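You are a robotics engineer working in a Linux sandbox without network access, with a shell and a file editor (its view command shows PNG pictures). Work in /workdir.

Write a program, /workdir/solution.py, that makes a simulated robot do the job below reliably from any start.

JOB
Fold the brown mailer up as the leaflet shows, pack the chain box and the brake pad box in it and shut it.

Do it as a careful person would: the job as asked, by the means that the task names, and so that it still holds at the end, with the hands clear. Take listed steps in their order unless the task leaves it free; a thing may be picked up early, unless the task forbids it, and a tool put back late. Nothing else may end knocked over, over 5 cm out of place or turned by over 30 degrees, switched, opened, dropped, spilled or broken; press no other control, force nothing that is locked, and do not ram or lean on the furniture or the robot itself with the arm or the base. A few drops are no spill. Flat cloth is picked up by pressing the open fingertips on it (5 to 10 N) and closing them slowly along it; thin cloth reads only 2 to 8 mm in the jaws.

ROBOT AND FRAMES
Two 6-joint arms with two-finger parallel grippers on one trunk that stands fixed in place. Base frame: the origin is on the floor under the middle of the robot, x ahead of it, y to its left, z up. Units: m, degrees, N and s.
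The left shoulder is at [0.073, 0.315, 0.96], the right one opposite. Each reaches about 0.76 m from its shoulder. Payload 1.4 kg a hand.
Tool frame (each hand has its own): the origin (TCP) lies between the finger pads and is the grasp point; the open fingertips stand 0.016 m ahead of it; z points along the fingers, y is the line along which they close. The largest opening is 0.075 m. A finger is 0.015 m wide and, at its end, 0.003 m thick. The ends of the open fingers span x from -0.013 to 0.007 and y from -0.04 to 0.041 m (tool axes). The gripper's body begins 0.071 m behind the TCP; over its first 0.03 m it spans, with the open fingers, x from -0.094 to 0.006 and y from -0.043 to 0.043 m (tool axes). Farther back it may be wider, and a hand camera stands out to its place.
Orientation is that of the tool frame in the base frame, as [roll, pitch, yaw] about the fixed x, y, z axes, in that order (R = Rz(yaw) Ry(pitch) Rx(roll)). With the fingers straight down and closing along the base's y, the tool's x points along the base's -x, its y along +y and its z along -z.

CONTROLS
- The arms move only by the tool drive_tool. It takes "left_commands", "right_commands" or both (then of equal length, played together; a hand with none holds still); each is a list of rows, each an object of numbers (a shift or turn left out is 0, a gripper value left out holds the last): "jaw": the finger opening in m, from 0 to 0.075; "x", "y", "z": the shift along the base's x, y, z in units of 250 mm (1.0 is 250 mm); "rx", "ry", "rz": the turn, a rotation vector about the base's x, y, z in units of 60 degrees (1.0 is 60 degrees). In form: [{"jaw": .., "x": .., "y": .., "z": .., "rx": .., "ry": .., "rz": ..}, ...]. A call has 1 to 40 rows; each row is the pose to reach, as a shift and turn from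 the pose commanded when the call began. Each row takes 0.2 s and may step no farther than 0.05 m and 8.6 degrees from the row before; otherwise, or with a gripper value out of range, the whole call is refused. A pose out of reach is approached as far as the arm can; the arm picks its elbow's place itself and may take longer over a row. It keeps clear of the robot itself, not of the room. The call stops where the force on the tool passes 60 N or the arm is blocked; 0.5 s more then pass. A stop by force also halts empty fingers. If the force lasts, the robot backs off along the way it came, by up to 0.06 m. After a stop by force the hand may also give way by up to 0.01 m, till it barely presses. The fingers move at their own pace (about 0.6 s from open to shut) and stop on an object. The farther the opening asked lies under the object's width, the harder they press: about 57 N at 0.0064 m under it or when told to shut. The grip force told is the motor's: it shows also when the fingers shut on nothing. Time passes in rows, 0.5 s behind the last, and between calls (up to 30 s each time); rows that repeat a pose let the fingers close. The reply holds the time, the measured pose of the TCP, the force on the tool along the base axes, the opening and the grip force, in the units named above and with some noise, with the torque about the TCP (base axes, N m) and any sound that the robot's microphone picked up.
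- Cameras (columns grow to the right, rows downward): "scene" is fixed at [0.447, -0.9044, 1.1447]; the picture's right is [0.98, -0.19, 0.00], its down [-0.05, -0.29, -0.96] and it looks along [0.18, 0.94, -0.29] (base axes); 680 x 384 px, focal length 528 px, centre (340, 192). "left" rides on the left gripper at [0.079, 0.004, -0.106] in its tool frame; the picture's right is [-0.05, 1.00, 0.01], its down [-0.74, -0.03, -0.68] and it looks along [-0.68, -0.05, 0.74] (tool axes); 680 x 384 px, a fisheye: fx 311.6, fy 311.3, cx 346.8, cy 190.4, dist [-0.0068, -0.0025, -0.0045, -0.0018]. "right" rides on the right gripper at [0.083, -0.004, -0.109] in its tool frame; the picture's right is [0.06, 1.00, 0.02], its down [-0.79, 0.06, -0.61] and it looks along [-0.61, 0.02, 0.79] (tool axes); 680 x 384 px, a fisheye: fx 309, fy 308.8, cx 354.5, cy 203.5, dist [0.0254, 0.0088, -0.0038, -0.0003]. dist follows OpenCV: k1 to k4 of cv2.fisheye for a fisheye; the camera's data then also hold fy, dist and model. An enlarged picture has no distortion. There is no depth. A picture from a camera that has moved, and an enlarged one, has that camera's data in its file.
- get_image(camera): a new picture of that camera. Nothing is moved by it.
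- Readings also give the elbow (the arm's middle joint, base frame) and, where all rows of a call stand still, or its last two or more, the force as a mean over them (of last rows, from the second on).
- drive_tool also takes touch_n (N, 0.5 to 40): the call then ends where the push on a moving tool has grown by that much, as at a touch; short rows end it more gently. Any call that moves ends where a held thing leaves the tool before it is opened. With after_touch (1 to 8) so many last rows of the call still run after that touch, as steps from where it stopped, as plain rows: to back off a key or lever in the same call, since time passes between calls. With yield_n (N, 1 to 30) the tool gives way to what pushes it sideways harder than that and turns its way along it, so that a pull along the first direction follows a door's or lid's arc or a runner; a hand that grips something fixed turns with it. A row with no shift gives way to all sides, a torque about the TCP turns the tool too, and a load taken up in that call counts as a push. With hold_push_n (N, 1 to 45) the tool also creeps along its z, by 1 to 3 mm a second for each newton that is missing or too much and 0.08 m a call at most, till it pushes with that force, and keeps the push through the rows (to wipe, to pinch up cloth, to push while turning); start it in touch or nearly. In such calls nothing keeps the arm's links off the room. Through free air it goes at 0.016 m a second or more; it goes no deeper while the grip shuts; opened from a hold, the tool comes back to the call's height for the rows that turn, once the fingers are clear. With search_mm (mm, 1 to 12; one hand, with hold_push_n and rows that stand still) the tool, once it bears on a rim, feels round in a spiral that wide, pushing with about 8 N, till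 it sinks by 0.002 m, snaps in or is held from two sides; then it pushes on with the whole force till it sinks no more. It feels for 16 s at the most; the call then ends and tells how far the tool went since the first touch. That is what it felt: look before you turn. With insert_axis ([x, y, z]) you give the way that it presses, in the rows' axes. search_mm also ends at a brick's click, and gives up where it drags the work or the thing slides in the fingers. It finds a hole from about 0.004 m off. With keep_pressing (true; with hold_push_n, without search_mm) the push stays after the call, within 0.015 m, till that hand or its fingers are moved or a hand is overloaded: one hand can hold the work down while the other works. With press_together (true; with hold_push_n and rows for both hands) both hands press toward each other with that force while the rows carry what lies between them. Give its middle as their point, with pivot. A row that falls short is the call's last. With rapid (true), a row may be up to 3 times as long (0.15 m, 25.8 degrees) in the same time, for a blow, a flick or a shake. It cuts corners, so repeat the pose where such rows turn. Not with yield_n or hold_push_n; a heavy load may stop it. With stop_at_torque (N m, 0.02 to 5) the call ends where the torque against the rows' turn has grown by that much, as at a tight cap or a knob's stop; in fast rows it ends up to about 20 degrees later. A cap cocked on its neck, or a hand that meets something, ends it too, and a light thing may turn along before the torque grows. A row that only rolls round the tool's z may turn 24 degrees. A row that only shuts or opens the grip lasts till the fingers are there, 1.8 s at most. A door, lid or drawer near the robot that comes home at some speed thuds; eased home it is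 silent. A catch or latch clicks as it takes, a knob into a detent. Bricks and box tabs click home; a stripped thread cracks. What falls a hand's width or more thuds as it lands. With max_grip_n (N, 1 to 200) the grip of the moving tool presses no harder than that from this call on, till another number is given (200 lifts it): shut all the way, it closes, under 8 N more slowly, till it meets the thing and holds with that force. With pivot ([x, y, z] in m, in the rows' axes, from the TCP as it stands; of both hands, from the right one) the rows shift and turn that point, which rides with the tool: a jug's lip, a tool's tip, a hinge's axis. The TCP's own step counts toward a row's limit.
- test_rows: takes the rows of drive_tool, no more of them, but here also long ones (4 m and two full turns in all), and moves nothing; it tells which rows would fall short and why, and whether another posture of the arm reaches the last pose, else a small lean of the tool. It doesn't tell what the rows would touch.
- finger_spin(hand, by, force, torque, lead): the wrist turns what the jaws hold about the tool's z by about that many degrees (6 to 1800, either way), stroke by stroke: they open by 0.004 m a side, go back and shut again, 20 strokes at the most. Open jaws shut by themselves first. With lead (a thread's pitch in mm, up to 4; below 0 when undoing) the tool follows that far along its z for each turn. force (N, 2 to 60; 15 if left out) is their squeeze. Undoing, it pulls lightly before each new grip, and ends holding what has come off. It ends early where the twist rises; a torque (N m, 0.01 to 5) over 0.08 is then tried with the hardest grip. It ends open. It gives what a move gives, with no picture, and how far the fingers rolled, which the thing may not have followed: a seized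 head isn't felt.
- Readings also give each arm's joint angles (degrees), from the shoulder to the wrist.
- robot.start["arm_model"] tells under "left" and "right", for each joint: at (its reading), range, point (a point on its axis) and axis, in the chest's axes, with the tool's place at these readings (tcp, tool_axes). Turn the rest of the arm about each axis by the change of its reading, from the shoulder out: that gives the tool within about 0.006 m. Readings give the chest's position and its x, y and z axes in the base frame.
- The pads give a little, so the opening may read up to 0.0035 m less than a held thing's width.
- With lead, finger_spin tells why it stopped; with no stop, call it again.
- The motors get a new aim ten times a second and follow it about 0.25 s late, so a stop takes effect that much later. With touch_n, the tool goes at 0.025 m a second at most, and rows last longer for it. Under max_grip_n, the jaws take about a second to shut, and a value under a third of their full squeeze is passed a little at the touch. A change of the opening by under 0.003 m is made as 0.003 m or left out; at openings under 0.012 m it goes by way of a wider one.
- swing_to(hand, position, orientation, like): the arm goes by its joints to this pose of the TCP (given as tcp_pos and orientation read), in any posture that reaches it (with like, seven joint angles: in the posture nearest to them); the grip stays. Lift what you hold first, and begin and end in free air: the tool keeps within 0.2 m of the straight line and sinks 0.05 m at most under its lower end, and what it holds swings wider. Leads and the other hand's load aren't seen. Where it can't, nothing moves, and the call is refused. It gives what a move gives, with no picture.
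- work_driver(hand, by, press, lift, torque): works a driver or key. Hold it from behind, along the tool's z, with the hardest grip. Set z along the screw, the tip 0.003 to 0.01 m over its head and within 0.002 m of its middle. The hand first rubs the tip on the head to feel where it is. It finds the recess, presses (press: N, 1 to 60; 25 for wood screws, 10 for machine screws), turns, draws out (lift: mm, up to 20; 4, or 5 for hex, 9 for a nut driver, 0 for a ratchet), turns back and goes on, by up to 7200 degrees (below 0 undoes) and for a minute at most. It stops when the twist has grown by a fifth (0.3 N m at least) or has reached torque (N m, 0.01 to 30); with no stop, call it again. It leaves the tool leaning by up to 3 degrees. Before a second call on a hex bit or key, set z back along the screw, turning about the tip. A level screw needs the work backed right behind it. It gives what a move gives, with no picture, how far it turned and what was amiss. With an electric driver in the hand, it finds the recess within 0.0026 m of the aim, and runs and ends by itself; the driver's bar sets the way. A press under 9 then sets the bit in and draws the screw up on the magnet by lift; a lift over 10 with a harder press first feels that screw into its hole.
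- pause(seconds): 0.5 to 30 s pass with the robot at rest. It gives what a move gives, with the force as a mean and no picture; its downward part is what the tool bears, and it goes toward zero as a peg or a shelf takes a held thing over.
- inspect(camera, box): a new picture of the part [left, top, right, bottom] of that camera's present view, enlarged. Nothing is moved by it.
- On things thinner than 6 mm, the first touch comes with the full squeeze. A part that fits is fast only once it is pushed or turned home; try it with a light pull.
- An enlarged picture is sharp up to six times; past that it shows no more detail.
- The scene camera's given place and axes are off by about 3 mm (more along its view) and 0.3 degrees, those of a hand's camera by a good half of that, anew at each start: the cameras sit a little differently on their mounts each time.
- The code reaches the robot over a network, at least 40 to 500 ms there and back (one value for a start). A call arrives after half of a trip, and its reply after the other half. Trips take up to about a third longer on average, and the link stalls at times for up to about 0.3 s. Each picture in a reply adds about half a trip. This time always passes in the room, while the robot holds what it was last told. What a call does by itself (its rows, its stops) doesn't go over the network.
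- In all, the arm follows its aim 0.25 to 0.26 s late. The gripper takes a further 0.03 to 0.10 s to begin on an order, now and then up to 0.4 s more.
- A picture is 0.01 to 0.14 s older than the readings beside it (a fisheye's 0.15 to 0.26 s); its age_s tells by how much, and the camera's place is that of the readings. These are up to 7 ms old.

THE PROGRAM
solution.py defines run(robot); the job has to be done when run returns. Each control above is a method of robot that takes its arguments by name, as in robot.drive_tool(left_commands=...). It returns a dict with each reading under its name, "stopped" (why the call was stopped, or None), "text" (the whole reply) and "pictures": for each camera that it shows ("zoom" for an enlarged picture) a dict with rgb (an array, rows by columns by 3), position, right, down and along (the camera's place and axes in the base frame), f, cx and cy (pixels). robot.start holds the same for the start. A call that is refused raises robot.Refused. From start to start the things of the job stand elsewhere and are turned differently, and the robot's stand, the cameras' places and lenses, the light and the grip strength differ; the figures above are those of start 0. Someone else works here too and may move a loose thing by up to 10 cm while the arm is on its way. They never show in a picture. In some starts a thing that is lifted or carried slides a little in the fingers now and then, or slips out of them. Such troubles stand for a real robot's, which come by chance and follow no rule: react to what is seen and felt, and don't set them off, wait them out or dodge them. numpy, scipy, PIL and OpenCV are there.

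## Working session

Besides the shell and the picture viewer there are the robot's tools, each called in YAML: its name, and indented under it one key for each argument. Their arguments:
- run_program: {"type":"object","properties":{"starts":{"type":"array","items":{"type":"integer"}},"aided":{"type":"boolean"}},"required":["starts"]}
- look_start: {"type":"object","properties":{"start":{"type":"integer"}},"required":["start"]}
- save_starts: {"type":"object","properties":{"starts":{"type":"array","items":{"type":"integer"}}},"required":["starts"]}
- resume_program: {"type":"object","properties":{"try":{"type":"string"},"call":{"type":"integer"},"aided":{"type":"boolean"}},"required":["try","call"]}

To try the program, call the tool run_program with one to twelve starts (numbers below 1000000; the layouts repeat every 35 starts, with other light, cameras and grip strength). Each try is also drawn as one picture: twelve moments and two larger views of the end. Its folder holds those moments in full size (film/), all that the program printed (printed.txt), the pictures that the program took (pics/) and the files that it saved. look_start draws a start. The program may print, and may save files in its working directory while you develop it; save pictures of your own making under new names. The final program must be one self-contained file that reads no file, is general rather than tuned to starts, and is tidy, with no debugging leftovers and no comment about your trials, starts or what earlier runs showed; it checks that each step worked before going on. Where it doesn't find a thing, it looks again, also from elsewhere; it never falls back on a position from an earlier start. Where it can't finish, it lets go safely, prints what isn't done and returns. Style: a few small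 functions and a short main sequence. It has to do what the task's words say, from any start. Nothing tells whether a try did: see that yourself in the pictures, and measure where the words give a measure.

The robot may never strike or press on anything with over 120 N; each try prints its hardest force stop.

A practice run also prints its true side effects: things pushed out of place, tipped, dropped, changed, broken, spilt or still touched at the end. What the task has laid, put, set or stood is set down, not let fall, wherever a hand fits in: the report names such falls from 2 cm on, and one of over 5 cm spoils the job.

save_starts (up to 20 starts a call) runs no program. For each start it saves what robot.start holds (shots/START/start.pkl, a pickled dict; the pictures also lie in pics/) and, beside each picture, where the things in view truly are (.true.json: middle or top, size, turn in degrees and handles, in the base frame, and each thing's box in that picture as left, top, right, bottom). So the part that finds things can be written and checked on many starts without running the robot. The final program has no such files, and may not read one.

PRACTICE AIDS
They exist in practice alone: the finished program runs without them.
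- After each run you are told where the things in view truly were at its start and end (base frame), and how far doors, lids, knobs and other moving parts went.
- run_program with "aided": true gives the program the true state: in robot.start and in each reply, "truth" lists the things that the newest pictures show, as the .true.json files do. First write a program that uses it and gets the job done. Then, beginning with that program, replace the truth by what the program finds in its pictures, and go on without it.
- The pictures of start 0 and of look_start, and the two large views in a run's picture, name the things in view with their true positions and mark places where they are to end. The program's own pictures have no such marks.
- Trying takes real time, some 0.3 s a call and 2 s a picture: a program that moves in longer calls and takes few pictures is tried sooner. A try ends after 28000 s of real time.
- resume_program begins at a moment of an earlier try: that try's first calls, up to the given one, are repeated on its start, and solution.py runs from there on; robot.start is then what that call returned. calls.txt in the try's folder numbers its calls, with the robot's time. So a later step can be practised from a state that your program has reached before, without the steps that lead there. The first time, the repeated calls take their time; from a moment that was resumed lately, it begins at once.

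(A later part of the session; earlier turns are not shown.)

```bash
cd /workdir && sed -n 1,420p solution.py
```

```text
"""Fold the mailer as the leaflet shows, pack the chain box and the brake pad box, and shut it.

Lengths are in mm and angles in degrees. The world frame lies under the base frame, z = 0 on the mat.
The mailer's frame lies under the middle of its floor, x to its right side and y toward its lid.
A hand's pose is that of the point between its fingertips.
"""
import re
from contextlib import suppress
from functools import cached_property

import cv2
import numpy as np
from numpy.linalg import inv, norm
from scipy.spatial.transform import Rotation

X, Y, Z = np.eye(3)
LEFT, RIGHT = -1, 1


class Trouble(Exception):
    """A step did not work."""


# ---------------------------------------------------------------- geometry

def rot(axis, angle=1.0):
    return cv2.Rodrigues(np.radians(angle) * np.asarray(axis, float))[0]


def pose(turn=np.eye(3), place=(0, 0, 0)):
    result = np.eye(4)
    result[:3, :3], result[:3, 3] = turn, place
    return result


def shift(x=0, y=0, z=0):
    return pose(place=(x, y, z))


def from_axes(axes, metres):
    return pose(Rotation.from_matrix(np.transpose(axes)).as_matrix(), 1000 * np.array(metres))


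def about(point, axis, angle=1.0):
    turn = rot(axis, angle)
    return pose(turn, point - turn @ point)


def lying(x, y, yaw):
    return pose(rot(Z, yaw), (x, y, 0))


def twist(six):
    return pose(rot(six[3:]), six[:3])


def untwist(frame):
    return np.r_[frame[:3, 3], Rotation.from_matrix(frame[:3, :3]).as_rotvec(degrees=True)]


def carry(frame, points):
    return np.asarray(points, float) @ frame[:3, :3].T + frame[:3, 3]


def heading(angle):
    return rot(Z, angle)[:, 0]


def bearing(vector):
    return np.degrees(np.arctan2(vector[1], vector[0]))


def wrap(angle, period=360):
    return (angle + period / 2) % period - period / 2


def hand_at(point, camera, lean=0, toward=0):
    """Fingers down with the camera on the given bearing, then leaning toward another bearing."""
    return pose(rot(heading(toward + 90), lean) @ rot(Z, camera) @ np.diag([1.0, -1, -1]), point)


def jacobian(function, values, step=0.01):
    here = function(values)
    return here, np.array([function(values + d) - here for d in step * np.eye(len(values))]).T / step


# ---------------------------------------------------------------- the mailer's cut

CARD = 3.0
FLOOR, FRONT, BACK, LID, FLAP = 'floor', 'front wall', 'back wall', 'lid', 'tuck flap'
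FRONT_EAR, BACK_EAR, OUTER, RIM, INNER, WING = (
    {LEFT: 'left ' + name, RIGHT: 'right ' + name}
    for name in ('front ear', 'back ear', 'outer wall', 'wall top', 'inner wall', 'wing'))


def cut_panels():
    """Each panel of the flat blank: its parent, a point on its crease, the way out from that, its outline."""
    def mirrored(half, flip):
        return np.vstack([half, np.multiply(half[::-1], flip)])

    ear = np.array([(90, 56.8), (135.4, 56.8), (139.4, 60.5), (139.4, 98.5), (114.8, 112.7), (90, 114.4)])
    wing = np.array([(82.3, 119.2), (91.2, 120.4), (99.9, 124.1), (108.8, 130.1), (117.8, 138.8),
                     (126.7, 149.7), (135.4, 162.9), (135.4, 194.7), (82.3, 214.1)])
    flap = [(77.3, 221.2), (77.3, 255.6), (75.5, 263.8), (71.1, 270.8), (64.1, 275.2), (55.9, 277)]
    panels = {FLOOR: (None, -54, -Y, mirrored([(93.3, -54), (93.3, 54)], (-1, 1))),
              FRONT: (FLOOR, 54, -Y, mirrored([(90, -117), (90, -54)], (-1, 1))),
              BACK: (FLOOR, 54, Y, mirrored([(90, 54), (90, 117)], (-1, 1))),
              LID: (BACK, 117, Y, mirrored([(82.3, 117), (82.3, 221.2)], (-1, 1))),
              FLAP: (LID, 221.2, Y, mirrored(flap, (-1, 1)))}
    for s in (LEFT, RIGHT):
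        panels[FRONT_EAR[s]] = FRONT, 90, s * X, ear * (s, -1)
        panels[BACK_EAR[s]] = BACK, 90, s * X, ear * (s, 1)
        panels[WING[s]] = LID, 82.3, s * X, wing * (s, 1)
        panels[OUTER[s]] = FLOOR, 93.3, s * X, mirrored([(s * 93.3, 55.3), (s * 156.3, 55.3)], (1, -1))
        panels[RIM[s]] = OUTER[s], 156.3, s * X, mirrored([(s * 156.3, 51.3), (s * 163.2, 51.3)], (1, -1))
        panels[INNER[s]] = RIM[s], 163.2, s * X, mirrored([(s * 163.2, 51.3), (s * 223.4, 47.8)], (1, -1))
    return {name: (parent, reach * out + CARD / 2 * Z, out, outline)
            for name, (parent, reach, out, outline) in panels.items()}


PANELS = cut_panels()


def sides_of(outline):
    """The start, the run and the outward normal of each side of a convex outline."""
    run = np.roll(outline, -1, 0) - outline
    normal = run[:, ::-1] * (1, -1) / norm(run, axis=1)[:, None]
    return outline, run, normal * np.sign(((outline - outline.mean(0)) * normal).sum(1))[:, None]


def outside(outline, points):
    """How far points lie outside a convex outline."""
    start, _, normal = sides_of(outline)
    return (points[..., :2] @ normal.T - (start * normal).sum(1)).max(-1)


def cut_edges(name):
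    """Points along a panel's plain cut edges, with their outward normals."""
    rows = np.array([(*(start + run * part), 0, *normal, 0)
                     for start, run, normal in zip(*sides_of(PANELS[name][3]))
                     for part in np.arange(2, norm(run) - 1, 4) / norm(run)])
    points, normals = rows[:, :3], rows[:, 3:]
    x, y = abs(points[:, :2]).T
    plain = ~((x > 223) & (y > 16) & (y < 41)) & ~((x < 13) & (points[:, 1] < -116))
    for panel in PANELS.values():
        plain &= outside(panel[3], points + 0.5 * normals) > 0
    return points[plain], normals[plain]


EDGES = {name: cut_edges(name) for name in PANELS}


class Mailer:
    """Where the mailer is thought to lie (x, y, yaw), the mat under it and how far each crease is folded."""

    def __init__(self, place, mat=None, angles=None):
        self.place, self.mat = np.array(place, float), mat
        self.angles, self.hoped, self.taken = dict(angles or dict.fromkeys(PANELS, 0.0)), {}, set()

    @property
    def frame(self):
        return lying(*self.place)

    def locked(self, name):
        return self.angles[name] == 90

    def folds(self, changes={}):
        """For each panel, the motion from the flat blank to its folded place, in the mailer's frame."""
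        angles, folds = {**self.angles, **changes}, {None: np.eye(4)}
        for name, (parent, crease, out, _) in PANELS.items():
            folds[name] = folds[parent] @ about(crease, (out[1], -out[0], 0), angles[name])
        return folds

    def seams(self):
        folds = self.folds()
        return np.vstack([carry(folds[name], points) for name, points in SEAMS.items()])

    def spot(self, name, flat_point, changes={}):
        return carry(self.folds(changes)[name], flat_point)

    def hand(self, side, point, camera, lean=0, toward=0):
        """A hand's pose in the world from one given for the mailer's right side."""
        camera, toward = 90 + side * (camera - 90), 90 + side * (toward - 90)
        return self.frame @ hand_at(np.multiply(point, (side, 1, 1)), camera, lean, toward)


# ---------------------------------------------------------------- the arms

JOINTS = [0, 1, 3, 4, 5, 6]
TIPS = shift(1.5, 0, 16)
LINK_WEIGHTS = np.array([14.4, 9.6, 4.6, 3.9, 6.9])
PUSH_STEP = 2.5
GIVE = np.array([0.27, 0.22, 0.3, 5, 5, 6])  # of each joint, per N m
# An arm's errors: joint offsets, sag of four joints per N m, camera tilt, place over the mat, shoulder tilt.
USUAL_ERRORS = np.r_[np.zeros(6), 0.04, 0.13, 0.45, 0.9, 0, 0, 0, 0, 0, -740, 0, -0.7]
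ERROR_SPREAD = np.r_[0.4, 0.6, 0.6, 3, 2, 2, 0.04, 0.06, 0.15, 0.2, [0.15] * 3, 15, 3, 20, 0.3, 0.4]


class Arm:
    """One arm's kinematics, with the errors between its readings and its true pose."""

    def __init__(self, start, side):
        self.side, self.name = side, 'left' if side == LEFT else 'right'
        model = {key: np.array(value) for key, value in start['arm_model'][self.name].items()}
        chest = from_axes(start['chest axes'], start['chest position'])
        self.zero, self.range = model['at'][JOINTS], model['range'][JOINTS]
        self.points = carry(chest, 1000 * model['point'][JOINTS])
        axes = model['axis'][JOINTS] @ chest[:3, :3].T
        self.axes = axes / norm(axes, axis=1)[:, None]
        self.tips = chest @ from_axes(model['tool_axes'], model['tcp']) @ TIPS
        self.errors, self.mat_tint, self.pickup = USUAL_ERRORS, None, None
        self.read(start)
        self.aim, self.order, self.jaw = self.joints, self.reading, self.opening
        self.push = self.load = np.zeros(3)
        lens = start['pictures'][self.name]
        self.mount = inv(self.reading) @ from_axes([lens['right'], lens['down'], lens['along']], lens['position'])

    def read(self, reply):
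        self.joints = np.array(reply[self.name + '_joint angles'])[JOINTS]
        turn = Rotation.from_euler('xyz', reply[self.name + '_orientation'], degrees=True).as_matrix()
        self.reading = from_axes(turn.T, reply[self.name + '_tcp_pos']) @ TIPS
        self.opening = 1000 * reply[self.name + '_grip_width']
        self.force = np.array(reply[self.name + '_wrist_force'])

    def chain(self, joints):
        """The hand's pose and each joint's point and axis, in the base frame of a faultless arm."""
        frame, points, axes = np.eye(4), np.zeros((6, 3)), np.zeros((6, 3))
        for j, angle in enumerate(joints - self.zero):
            points[j], axes[j] = carry(frame, self.points[j]), frame[:3, :3] @ self.axes[j]
            frame = frame @ about(self.points[j], self.axes[j], angle)
        return frame @ self.tips, points, axes

    def slack(self, joints, errors):
        """How far the joints truly stand from their readings."""
        hand, points, axes = self.chain(joints)
        centres = np.vstack([(points[1:4] + points[2:5]) / 2, points[5] - 40 * hand[:3, 2],
                             carry(hand, (-42, 0, -106))])
        levers = np.array([LINK_WEIGHTS[j:] @ (centres[j:] - points[j + 1]) for j in range(4)]) / 1000
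        torques = axes[1:5, 1] * levers[:, 0] - axes[1:5, 0] * levers[:, 1]
        return errors[:6] + np.r_[0, errors[6:10] * torques, 0]

    def stand(self, errors):
        return shift(*errors[13:16]) @ about(self.points[1], (*errors[16:], 0))

    def true_pose(self, joints, errors=None):
        errors = self.errors if errors is None else errors
        return self.stand(errors) @ self.chain(joints + self.slack(joints, errors))[0]

    def correction(self, joints, errors=None):
        """What takes a pose that is read at these joints to the true one."""
        return self.true_pose(joints, errors) @ inv(self.chain(joints)[0])

    @property
    def goal(self):
        return self.true_pose(self.aim)

    @property
    def hand(self):
        return self.correction(self.joints) @ self.reading

    @property
    def has_box(self):
        return self.opening > self.jaw + 35

    @property
    def lag(self):
        """How far the fingertips trail their goal; the arm bends under its push by more than the readings tell."""
        return (self.goal - self.hand)[:3, 3] + 0.8 * self.load

    def step_to(self, aim):
        """Take the next aim, with the soft joints wound up for the push that the fingertips are to give."""
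        hand, points, axes = self.chain(aim)
        self.load = self.load + (self.push - self.load) / max(1, norm(self.push - self.load) / PUSH_STEP)
        torques = np.cross(axes, hand[:3, 3] - points) @ self.load / 1000
        step = untwist(inv(self.order) @ self.chain(aim + GIVE * torques)[0])
        self.aim, self.order = aim, self.order @ twist(step / max(1, norm(step[:3]) / 46, norm(step[3:]) / 8.5))

    def rows(self, aims):
        """The rows of one call that lead through these aims."""
        begin, rows = self.order @ inv(TIPS), []
        for aim in aims:
            self.step_to(aim)
            tcp = self.order @ inv(TIPS)
            values = *(tcp - begin)[:3, 3] / 250, *untwist(tcp @ inv(begin))[3:] / 60, min(self.jaw, 75) / 1000
            rows.append(dict(zip(('x', 'y', 'z', 'rx', 'ry', 'rz', 'jaw'), map(float, values))))
        return rows

    def handiest(self, poses):
        """The first of these poses that leaves the arm room in its joints, else the one that leaves most."""
        def room(target):
            joints, margin = self.solve(target)
            return min(margin - 10, joints[2] - 70, 0)

        return max(poses, key=room)

    def solve(self, target, seed=None):
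        """The joint readings that bring the hand to a pose, and their margin to the joints' limits."""
        target = inv(self.stand(self.errors)) @ target
        if seed is None:
            swing = bearing(carry(target, (-45, 0, -190)) - self.points[0])
            seed = (self.side * swing, 40, 70, 50, 90, self.side * wrap(swing - bearing(-target[:3, 0])))
        joints = np.array(seed, float)
        for _ in range(40):
            hand, points, axes = self.chain(joints)
            turn = cv2.Rodrigues(target[:3, :3] @ hand[:3, :3].T)[0].ravel()
            miss = np.r_[target[:3, 3] - hand[:3, 3], 200 * turn]
            if norm(miss) < 0.05:
                break
            slope = np.hstack([np.cross(axes, hand[:3, 3] - points), 200 * axes])
            step = np.degrees(np.linalg.solve(slope @ slope.T + 10 * np.eye(6), slope @ miss))
            joints += step * min(1, 25 / abs(step).max())
        joints = wrap(joints - self.slack(joints - self.errors[:6], self.errors))
        margin = min((joints - self.range[:, 0]).min(), (self.range[:, 1] - joints).min())
        return joints, margin if norm(miss) < 1 else -90 - norm(miss)

    def within_limits(self, joints):
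        """Where the wrist is at its stop, the hand's lean gives way and the fingertips keep their place."""
        place = self.chain(joints)[0][:3, 3]
        joints = joints.clip(*(self.range + (2, -2)).T)
        for _ in range(3):
            hand, points, axes = self.chain(joints)
            joints[:3] += np.degrees(np.linalg.solve(np.cross(axes, hand[:3, 3] - points)[:3].T, place - hand[:3, 3]))
        return joints


class Rig:
    """Moves the hands, in true poses of the world frame, and takes pictures."""

    def __init__(self, robot):
        self.robot = robot
        self.arms = {side: Arm(robot.start, side) for side in (LEFT, RIGHT)}
        self.unsure, self.came_in, self.clicks = set(self.arms), {}, 0

    def call(self, control, **arguments):
        reply = getattr(self.robot, control)(**arguments)
        for arm in self.arms.values():
            arm.read(reply)
        self.clicks += sum(line.count('click') for line in re.findall(r'heard.*', reply['text']))
        return reply

    def wait(self, seconds):
        self.call('pause', seconds=seconds)

    def play(self, tracks, **options):
        """Run rows of joint angles, for one arm or both."""
        count = min(40, max(map(len, tracks.values())))
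        arms, before = [self.arms[side] for side in tracks], {side: arm.reading for side, arm in self.arms.items()}
        rows = {arm.name + '_commands': arm.rows([*track, *[track[-1]] * count][:count])
                for arm, track in zip(arms, tracks.values())}
        carrying = any(arm.has_box for arm in self.arms.values())
        reply = self.call('drive_tool', **rows, **options)
        stopped, short = reply['stopped'], re.findall(r'short by ([\d.]+) m and ([\d.]+)', reply['text'])
        if stopped or short:
            self.unsure |= set(self.arms)
        if stopped:  # a stop makes each arm's order the pose that it had under its load
            for side, arm in self.arms.items():
                arm.order = arm.reading if side in tracks else before[side]
        if stopped and 'left the tool' in stopped and not carrying:
            return self.go_on(tracks, int(re.search(r'\d+|$', stopped)[0] or count) - 1, **options)
        if stopped or any(1000 * float(metres) + float(degrees) > 12 for metres, degrees in short):
            for arm in self.arms.values() if stopped else arms:
                arm.aim, arm.order, arm.push, arm.load = arm.joints, arm.order if stopped else arm.reading, 0 * Z, 0 * Z
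            raise Trouble('a move fell short (%s)' % (stopped or 'out of reach'))
        if count < max(map(len, tracks.values())):
            self.play({side: track[min(count, len(track) - 1):] for side, track in tracks.items()}, **options)

    def go_on(self, tracks, row, **options):
        """After a stop, build the pushes up again and run the rest of the rows."""
        rests = {}
        for side, arm in self.arms.items():
            rest = list(tracks.get(side, [])[row:]) or [arm.aim]
            arm.load, rests[side] = 0 * Z, rest[:1] * 14 + rest
        self.play(rests, **options)

    def joints_for(self, side, target, seed=None):
        arm = self.arms[side]
        joints, margin = arm.solve(target, seed)
        if margin < -15:
            raise Trouble('a place is out of reach for the %s hand' % arm.name)
        return joints if margin > 2 else arm.within_limits(joints)

    def trace(self, paths, pace=10, **options):
        """Take hands along straight lines through poses, by so many mm a row; two hands keep in step."""
        tracks = {side: [self.arms[side].aim] for side in paths}
        last = [self.arms[side].goal for side in paths]
        for poses in zip(*paths.values()):
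            steps = [np.r_[(b - a)[:3, 3], untwist(b @ inv(a))[3:]] for a, b in zip(last, poses)]
            count = 1 + int(max(max(norm(step[:3]) / pace, norm(step[3:]) / 7) for step in steps))
            for side, start, step in zip(paths, last, steps):
                for part in np.arange(1, count + 1) / count:
                    target = pose(rot(step[3:], part) @ start[:3, :3], start[:3, 3] + part * step[:3])
                    tracks[side].append(self.joints_for(side, target, tracks[side][-1]))
            last = poses
        self.play({side: track[1:] for side, track in tracks.items()}, **options)

    def labour(self, side, path, most=10):
        """Trace against a load: at each pose the push is set anew by how far the soft wrist trails."""
        arm = self.arms[side]
        for target in path:
            self.trace({side: [target]}, 6)
            push = arm.push + 0.2 * arm.lag
            arm.push = push / max(1, norm(push) / most)

    def ease(self, side, path, pace=10):
        """Trace while the push dies away."""
        self.arms[side].push = 0 * Z
        self.trace({side: path}, pace)

    def glide(self, targets):
        """Take hands through free air to poses, joint by joint."""
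        tracks = {}
        for side, target in targets.items():
            arm, end = self.arms[side], self.joints_for(side, target)
            poses = [arm.chain(joints)[0] for joints in np.linspace(arm.aim, end, 9)]
            steps = [untwist(inv(a) @ b) for a, b in zip(poses, poses[1:])]
            count = 1 + int(8 * max(max(norm(step[:3]) / 40, norm(step[3:]) / 8) for step in steps))
            tracks[side] = np.linspace(arm.aim, end, count + 1)[1:]
        self.play(tracks)
        for side in self.unsure & set(targets):
            self.restate(self.arms[side])
```

```bash
cd /workdir && cmp solution.py old/solution_106.py && echo identical && grep -nE "truth|open\(|pickle|imwrite|\.save|start [0-9]|run [0-9]|TODO|debug" solution.py; grep -n "print(" solution.py; sed -n 420,800p solution.py
```

```text
identical
1501:        print('Stopped: %s. Not done: %s.' % (trouble, ', '.join(step[0] for step in steps)))
            self.restate(self.arms[side])

    def rise(self, *sides, height=90):
        """Stop pushing and take the hands straight up."""
        if any(self.arms[side].push.any() for side in sides):
            self.press(dict.fromkeys(sides, 0 * Z))
        goals = {side: self.arms[side].goal for side in sides}
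        self.trace({side: [shift(z=max(0, height - goal[2, 3])) @ goal] for side, goal in goals.items()}, 20)

    def reach(self, targets, jaw, height=120):
        """Go up, over and gently down to poses."""
        self.rise(*targets, height=height)
        for side in targets:
            self.arms[side].jaw = jaw
        self.glide({side: shift(z=height - target[2, 3]) @ target for side, target in targets.items()})
        self.trace({side: [shift(z=6) @ target, shift(z=3) @ target, target] for side, target in targets.items()}, 20)

    def restate(self, arm):
        """Rows are relative: give the pose once outright, so that the robot's order is known."""
        tcp = arm.order @ inv(TIPS)
        angles = Rotation.from_matrix(tcp[:3, :3]).as_euler('xyz', degrees=True)
        self.call('swing_to', hand=arm.name, position=list(tcp[:3, 3] / 1000), orientation=list(angles))
        self.unsure.discard(arm.side)

    def park(self, *sides):
        self.glide({side: hand_at((290, -430 * side, 200), 180 + 30 * side) for side in sides})

    def grip(self, side, jaw, force=200):
        self.arms[side].jaw = jaw
        self.play({side: [self.arms[side].aim] * 2}, max_grip_n=force)

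    def press(self, pushes):
        """Push with these forces from where the hands stand, and through the moves that follow."""
        for side, push in pushes.items():
            self.arms[side].push = push
        count = 1 + int(max(norm(arm.push - arm.load) for arm in self.arms.values()) / PUSH_STEP)
        self.play({side: [self.arms[side].aim] * count for side in pushes})

    def look(self, side):
        arm = self.arms[side]
        self.wait(0.5)
        return View(self.robot.get_image(camera=arm.name)['pictures'][arm.name], arm)


# ---------------------------------------------------------------- pictures

def sample(image, pixels):
    flat = pixels.reshape(-1, pixels.shape[-2], 2).astype(np.float32)
    return cv2.remap(image, flat, None, cv2.INTER_LINEAR).reshape(pixels.shape[:-1] + image.shape[2:])


def blurred(image, sigma):
    return cv2.GaussianBlur(image.astype(np.float32), (0, 0), sigma)


FINGER = np.array([(8, 34, 3), (8, 44, 3), (-8, 34, 3), (-50, 34, -50), (12, 50, -28), (14, 62, -55)])


class View:
    """A picture of a hand's camera, with the places that show the mat and that may show card."""

    def __init__(self, picture, arm):
        self.picture, self.arm, self.joints, self.reading = picture, arm, arm.joints, arm.reading
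        self.camera = self.placed(arm.errors)
        self.rgb = blurred(picture['rgb'], 0.6)
        red, green, blue = cv2.split(blurred(picture['rgb'], 1.5) + 10)
        self.blueness = np.log(blue / green)
        plain = (green > 60) & (self.blueness < 0.05)
        self.mat_tint = arm.mat_tint or np.percentile(np.log(red / green)[plain], 4)
        self.redness = np.log(red / green) - self.mat_tint
        self.mat = blurred(plain & (self.redness < 0.16), 1)
        self.card = blurred((red > 80) & (self.redness > 0.23), 1)

    def placed(self, errors):
        return self.arm.correction(self.joints, errors) @ self.reading @ pose(rot(errors[10:13])) @ self.arm.mount

    def pixels(self, points, camera=None):
        camera, picture = self.camera if camera is None else camera, self.picture
        rays = (points - camera[:3, 3]) @ camera[:3, :3]
        across = np.hypot(rays[..., 0], rays[..., 1]) + 1e-9
        angle = np.arctan2(across, rays[..., 2])
        radius = np.where(angle < 1.15, angle * np.polyval([*picture['dist'][::-1], 1], angle ** 2), 9)
        focal, centre = (picture['f'], picture['fy']), (picture['cx'] - 0.5, picture['cy'] - 0.5)
        return rays[..., :2] * (radius / across)[..., None] * focal + centre

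    @cached_property
    def edges(self):
        """For three blurs, the strength and the doubled direction of the edges, those of the own fingers left out."""
        shades = np.log(blurred(self.picture['rgb'], 1) + 15)
        down, right = np.gradient(shades, axis=(0, 1))
        edges = np.dstack([(down ** 2 - right ** 2).sum(2), -2 * (down * right).sum(2)])
        edges /= blurred((down ** 2 + right ** 2).sum(2), 3)[..., None] + 0.002
        for side in (LEFT, RIGHT):
            cv2.fillConvexPoly(edges, cv2.convexHull(np.int32(self.pixels(FINGER * (1, side, 1), self.arm.mount))), 0)
        return {blur: blurred(edges, blur) for blur in (1, 2, 4)}

    def across(self, points, normals, camera=None):
        """The pixels of points on level edges and the edges' outward normals in the picture."""
        pixels = self.pixels(points, camera)
        along = self.pixels(points + np.cross(Z, normals), camera) - pixels
        return pixels, along[:, ::-1] * (-1, 1) / (norm(along, axis=1)[:, None] + 1e-9)


def level_grid(cell, height):
    x, y = np.mgrid[0:1000:cell, -700:700:cell]
    return np.dstack([x, y, np.full(x.shape, height)])


def patches(mask, grid):
    """The outlines of a mask's patches, as places on the grid."""
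    contours = cv2.findContours(np.uint8(mask), cv2.RETR_EXTERNAL, cv2.CHAIN_APPROX_NONE)[0]
    return [np.float32(grid[contour[:, 0, 1], contour[:, 0, 0], :2]) for contour in contours if len(contour) > 50]


CELL = 4
GRID = level_grid(CELL, 0)
BLANK_EDGE, BLANK_NORMALS = (np.vstack(part) for part in zip(*EDGES.values()))


def search_blank(view):
    """Roughly where the flat blank lies, by its outline against the mat."""
    pixels = view.pixels(GRID)
    mat, card = sample(view.mat, pixels), sample(view.card, pixels)
    best = (-np.inf, None)
    for yaw in range(0, 360, 5):
        shape = np.zeros((161, 161), np.float32)
        for *_, outline in PANELS.values():
            cv2.fillConvexPoly(shape, np.int32(80.5 + (outline @ rot(Z, yaw)[:2, :2].T)[:, ::-1] / CELL), 1)
        ring = cv2.dilate(shape, np.ones((17, 17))) - shape
        score = cv2.matchTemplate(card - 2 * mat, shape, cv2.TM_CCORR) + 3 * cv2.matchTemplate(mat, ring, cv2.TM_CCORR)
        _, top, _, (column, row) = cv2.minMaxLoc(score)
        best = max(best, (top, (*GRID[row + 80, column + 80, :2], wrap(yaw))))
    return np.array(best[1], float)


def peak(profiles):
    """The height and the fractional index of each row's highest value."""
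    index = np.clip(profiles.argmax(1), 1, profiles.shape[1] - 2)
    before, top, after = (profiles[np.arange(len(index)), index + k] for k in (-1, 0, 1))
    return top, index + np.clip((before - after) / (2 * (before - 2 * top + after) - 1e-6), -1, 1)


def sight_blank(view, camera, doubt):
    """The camera's pose in the flat blank's frame and its weight, from a guess off by up to doubt degrees."""
    edge, normals = BLANK_EDGE + CARD * Z, BLANK_NORMALS

    def contrast(trial):
        inner, outer = (view.pixels(edge[::3] + gap * normals[::3], trial) for gap in (-7, 7))
        return sample(view.card, inner) @ sample(view.mat, outer)

    turns = np.arange(-doubt, doubt + 0.1)
    camera = max((camera @ pose(rot((a, b, c))) for a in turns for b in turns for c in turns[::2]), key=contrast)
    near_mat, red = cv2.dilate(view.mat, np.ones((5, 5))), view.rgb[..., 0].copy()
    for reach in (16, 12, 8, 5, 3, 2, 2):
        pixels, out = view.across(edge, normals, camera)
        line = pixels[:, None] + np.arange(-reach - 1, reach + 1.1, 0.5)[:, None] * out[:, None]
        likely = sample(view.card, line - 3 * out[:, None]) * sample(near_mat, line + 3 * out[:, None]) > 0.3
        shades = sample(red, line)
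        drop, index = peak((shades[:, :-2] - shades[:, 2:]) * likely[:, 1:-1])
        seen = (drop > 10) & (pixels > 3).all(1) & (pixels < np.subtract(red.shape[::-1], 4)).all(1)
        found = pixels + (index / 2 - reach - 0.4)[:, None] * out
        for _ in range(3):
            miss, slope = jacobian(lambda move: ((view.pixels(edge[seen], camera @ twist(move)) - found[seen])
                                                 * out[seen]).sum(1), np.zeros(6))
            weighted = slope.T / (1 + (5 * miss / reach) ** 2)
            weight = weighted @ slope + 0.02 * np.eye(6)
            camera = camera @ twist(-np.linalg.solve(weight, weighted @ miss))
    if (abs(miss) < 1).sum() < max(100, 0.8 * seen.sum()):
        return None
    return camera, np.linalg.cholesky(inv(0.5 * inv(weight) + np.diag([0.1] * 3 + [0.004] * 3))).T


def align_camera(arm, views):
    """Correct the camera's place on the hand by where it shows the open fingertips."""
    tips, found = np.array([(4.2, -39.2, -1), (4.2, 39.2, -1)]), []
    mean, steps = np.mean([view.rgb[..., 1] for view in views], 0), np.arange(-10, 10, 0.125)
    for guess in views[0].pixels(tips, arm.mount):
        patch = guess + np.stack(np.meshgrid(steps, steps + 3), -1)
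        shades = sample(mean, patch)
        found.append(patch[2 * shades < np.median(shades[:40]) + np.percentile(shades, 2)][:400].mean(0))
    miss, slope = jacobian(lambda move: (views[0].pixels(tips, arm.mount @ shift(*move)) - found).ravel(), np.zeros(3))
    move = -np.linalg.lstsq(slope, miss, rcond=None)[0]
    if norm(move) < 9:
        arm.mount = arm.mount @ shift(*move)


def calibrate(arms, place, sights):
    """Fit both arms' errors and the blank's place to the cameras' poses as seen against the blank."""
    size = len(USUAL_ERRORS)
    usual, spread = np.r_[place, USUAL_ERRORS, USUAL_ERRORS], np.r_[[100] * 3, ERROR_SPREAD, ERROR_SPREAD]
    values = np.r_[place, arms[LEFT].errors, arms[RIGHT].errors]
    for _ in range(2):
        normal, pull = np.diag(spread ** -2.0), (usual - values) / spread ** 2
        for view, camera, weight in sights:
            own = np.r_[:3, 3 + size * (view.arm.side == RIGHT) + np.arange(size)]
            miss, slope = jacobian(lambda v: weight @ untwist(inv(lying(*v[:3]) @ camera) @ view.placed(v[3:])),
                                   values[own])
            normal[np.ix_(own, own)] += slope.T @ slope
            pull[own] -= slope.T @ miss
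        values = values + np.linalg.solve(normal, pull)
    place, arms[LEFT].errors, arms[RIGHT].errors = np.split(values, [3, 3 + size])
    return place


def find_mat(views, place):
    """The corners of the mat, from the parts of it that show around the blank."""
    votes = sum(sample(view.mat - 0.7 * (view.rgb.max(2) > 60), view.pixels(GRID)) for view in views)
    edge = carry(lying(*place), BLANK_EDGE)[:, None, :2]
    parts = [part for part in patches(blurred(votes > 0.1, 3) > 0.5, GRID) if norm(part - edge, axis=2).min() < 25]
    return cv2.boxPoints(cv2.minAreaRect(np.vstack(parts))).astype(float)


CHAIN, PADS = 'chain box', 'brake pad box'
BOX_SIZE = {CHAIN: (125, 52, 19), PADS: (73, 48, 17)}


def spot_box(view, name, floor=0):
    """Where a box lies (x, y, yaw): a patch of its size, with or without its sides, over a range of tints."""
    *size, height = BOX_SIZE[name]
    grid, eye = level_grid(2, floor + height), view.camera[:3, 3]
    tint = view.blueness + 0.4 if name == CHAIN else view.redness - 0.4
    tint = sample(tint * (view.rgb.max(2) > 30), view.pixels(grid))
    tint = cv2.morphologyEx(tint, cv2.MORPH_CLOSE, cv2.getStructuringElement(cv2.MORPH_ELLIPSE, (9, 9)))
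    tint[(norm((grid - eye)[..., :2], axis=-1) > 420) | (grid[..., 0] < 180)] = 0
    found = []
    for level in np.arange(0.05, tint.max(), 0.02):
        for outline in patches(tint > level, grid):
            centre, span, yaw = cv2.minAreaRect(outline)
            fits = []
            for sides in (np.zeros(2), (eye[:2] - centre) * height / (eye[2] - floor)):
                top = span - abs(sides @ rot(Z, yaw)[:2, :2])
                fits.append((abs(np.sort(top)[::-1] - size).max(), *centre - sides / 2, yaw + 90 * (top[1] > top[0])))
            if min(fits)[0] < 12 and cv2.contourArea(outline) > 0.78 * np.prod(span):
                found.append(min(fits))
    alike = max(([other for other in found if norm(np.subtract(other, one)[1:3]) < 15] for one in found),
                key=len, default=[])
    return np.array(min(alike)[1:]) if len(alike) >= (3 if floor else 5) else None


def seam(outline):
    """Pairs of points along an outline, in the middle of the card, and a third one inside it."""
    return np.array([[(*(start + part * run + step), CARD / 2) for step in (0, run / norm(run), -3 * normal)]
                     for start, run, normal in zip(*sides_of(outline))
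                     for part in np.arange(2, norm(run), 5) / norm(run)])


SEAMS = {name: seam(outline) for name, (*_, outline) in PANELS.items()}


def in_sight(mailer, eye, points):
    """Which points, in the mailer's frame, are not hidden by any of its panels."""
    clear = np.ones(len(points), bool)
    for name, fold in list(mailer.folds().items())[1:]:
        near, far = carry(inv(mailer.frame @ fold), eye), carry(inv(fold), points)
        crossing = far + (near - far) * (far[:, 2] / (far[:, 2] - near[2]))[:, None]
        clear &= (far[:, 2] * np.sign(near[2]) > -CARD) | (outside(PANELS[name][3], crossing) > 0)
    return clear


def agreement(view, guess, points, blur):
    """For trial sets of seam points near those of a guess: the length that edges bear out, and the length in view."""
    seams = guess.seams()
    here, ahead, inside = view.pixels(carry(guess.frame, seams)).transpose(1, 0, 2)
    turn = 2 * np.arctan2(*(ahead - here).T[::-1])
    seen = in_sight(guess, view.camera[:3, 3], seams[:, 0])
    pixels = view.pixels(points[:, seen])
    along = (sample(view.edges[blur], pixels) * np.c_[np.cos(turn), np.sin(turn)][seen]).sum(-1)
    cells = np.zeros((len(points), 120 * 70), np.float32)  # so that no edge counts twice
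    np.put_along_axis(cells, np.int32(pixels / 6).clip(0, (119, 69)) @ (1, 120), along, 1)
    return np.array([cells.sum(1) - sample(view.mat, pixels + (inside - here)[seen]).sum(1) / 2, (cells != 0).sum(1)])


def fit_mailer(mailer, views, doubts, astray=(8, 8, 4)):
    """Fit the place and the doubtful creases to the pictures, by ever narrower random trials.

    Returns the share of the seams in view that the pictures bear out, their length and the fitted mailer.
    """
    def trial(values):
        return Mailer(values[:3], mailer.mat, {**mailer.angles, **dict(zip(doubts, values[3:]))})

    random = np.random.default_rng(0)
    values = usual = np.r_[mailer.place, [mailer.angles[name] for name in doubts]]
    spread = np.r_[astray, list(doubts.values())]
    scatter = np.diag(spread ** 2.0)
    for blur in (4, 4, 4, 4, 2, 2, 2, 2, 1, 1, 1, 1):
        points, slope = jacobian(lambda v: carry(lying(*v[:3]), trial(v).seams()[:, 0]).ravel(), values)
        moves = random.multivariate_normal(0 * values, scatter, 300)
        points = np.float32(points + moves @ slope.T).reshape(len(moves), -1, 3)
        scores, lengths = sum(agreement(view, trial(values), points, blur) for view in views)
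        scores = scores - (((values + moves - usual) / spread) ** 2).sum(1)
        best = moves[np.argsort(scores)[-30:]]
        values, scatter = values + best.mean(0), 0.15 * scatter + 0.85 * best.T @ best / len(best)
    return scores.mean() / (1 + lengths.mean()), lengths.mean(), trial(values)


def scan_crease(mailer, views, name):
    """A crease's angle, tried over its whole range: it stays as it is unless the pictures clearly show another."""
    def merit(angle):
        guess = Mailer(mailer.place, mailer.mat, {**mailer.angles, name: angle})
        points = carry(guess.frame, guess.seams()[None, :, 0])
        return sum(agreement(view, guess, points, 2)[:, 0] @ (1, -0.1) for view in views)

    best = max(range(-11, 110, 4), key=merit)
    return best if merit(best) > merit(mailer.angles[name]) + 7 else mailer.angles[name]


def viewpoint(arm, attitude, target, distance):
    """The hand's pose, turned as given, from which its camera sees the target beyond the fingertips."""
    in_view = 0, -min(0.22 * distance, 0.55 * (distance - 150)), distance
    return shift(*(target - carry(attitude @ arm.mount, in_view))) @ attitude


def look_at(rig, side, target, distance, lean, camera=None):
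    """A view of a point from the given bearing or else from the shoulder's, with at least so much lean."""
    arm = rig.arms[side]
    camera = bearing(arm.points[0] - target) if camera is None else camera
    arm.jaw = 75
    rig.glide({side: arm.handiest(viewpoint(arm, hand_at(target, camera, lean + more, camera), target, distance)
                                  for more in range(0, 40, 3))})
    return rig.look(side)


def survey_poses(arm, mailer, count=9):
    """Poses from which the blank is in view, as different from each other as the arm allows."""
    random, found = np.random.default_rng(0), []
    middle = carry(mailer.frame, (0, 50, 0))
    home = bearing(arm.points[0] - middle)
    for _ in range(400):
        roll, lean, tilt, distance = random.uniform((-100, -10, -45, 260), (100, 55, 45, 400))
        attitude = pose(rot(heading(home), tilt)) @ hand_at((0, 0, 0), home + roll, lean, home)
        target = viewpoint(arm, attitude, middle, distance)
        parts = carry(target, [(0, 0, 0), (100, 0, -130), (-45, 0, -190)])
        if parts[:, 2].min() > 110 and parts[:, 0].min() > 230 and parts[:, 0].max() < mailer.place[0] + 180:
            joints, margin = arm.solve(target)
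            if margin > 6 and joints[2] > 75 and (arm.side * parts[:, 1]).max() < 190:
                found.append((joints * (3, 2, 1, 1.5, 1.5, 0.7), target))
    chosen = found[:1]
    while 0 < len(chosen) < count:
        chosen.append(max(found, key=lambda new: min(norm(new[0] - old[0]) for old in chosen)))
    return [target for joints, target in sorted(chosen, key=lambda entry: entry[0][5])]


def spot_blank(rig, side, y):
    """Look for the flat blank near a given y, from one place after another."""
    for aside, turn in ((50, -10), (130, 20), (-30, -10), (50, 45)):
        target = np.array([440, y - side * aside, 0])
        view = look_at(rig, side, target, 400, 0, bearing(rig.arms[side].points[0] - target) + turn * side)
        place = search_blank(view)
        sight = sight_blank(view, inv(lying(*place)) @ view.camera, 4)
        if sight:
            view.arm.mat_tint = view.mat_tint
            return place, (view, *sight)
    raise Trouble('the flat mailer is not to be seen')


def survey(rig):
    """Find the flat blank and, with it as the pattern, each arm's errors."""
    sights, place = [], np.zeros(3)
    for side, arm in rig.arms.items():
        rig.park(-side)
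        guess, sight = spot_blank(rig, side, place[1])
        place = calibrate(rig.arms, place if sights else guess, sights + [sight])
        sights.append(sight)
        for number, target in enumerate(survey_poses(arm, Mailer(place))):
            rig.glide({side: target})
            view = rig.look(side)
            sight = sight_blank(view, inv(lying(*place)) @ view.camera, 6 if number < 3 else 2)
            if sight:
                sights.append((view, *sight))
                place = calibrate(rig.arms, place, sights)
        align_camera(arm, [view for view, *_ in sights if view.arm is arm])
    place = calibrate(rig.arms, place, sights)
    return Mailer(place, find_mat([view for view, *_ in sights], place))


# ---------------------------------------------------------------- moving about the mailer

def finger(mailer, side, point, out, toward_robot, jaw=0):
    """A hand that closes along the mailer's x and leans outward, with its outer fingertip at the point."""
    return mailer.hand(side, point, -90, out) @ pose(rot(Y, -toward_robot), (0, side * jaw / 2, 0))
```

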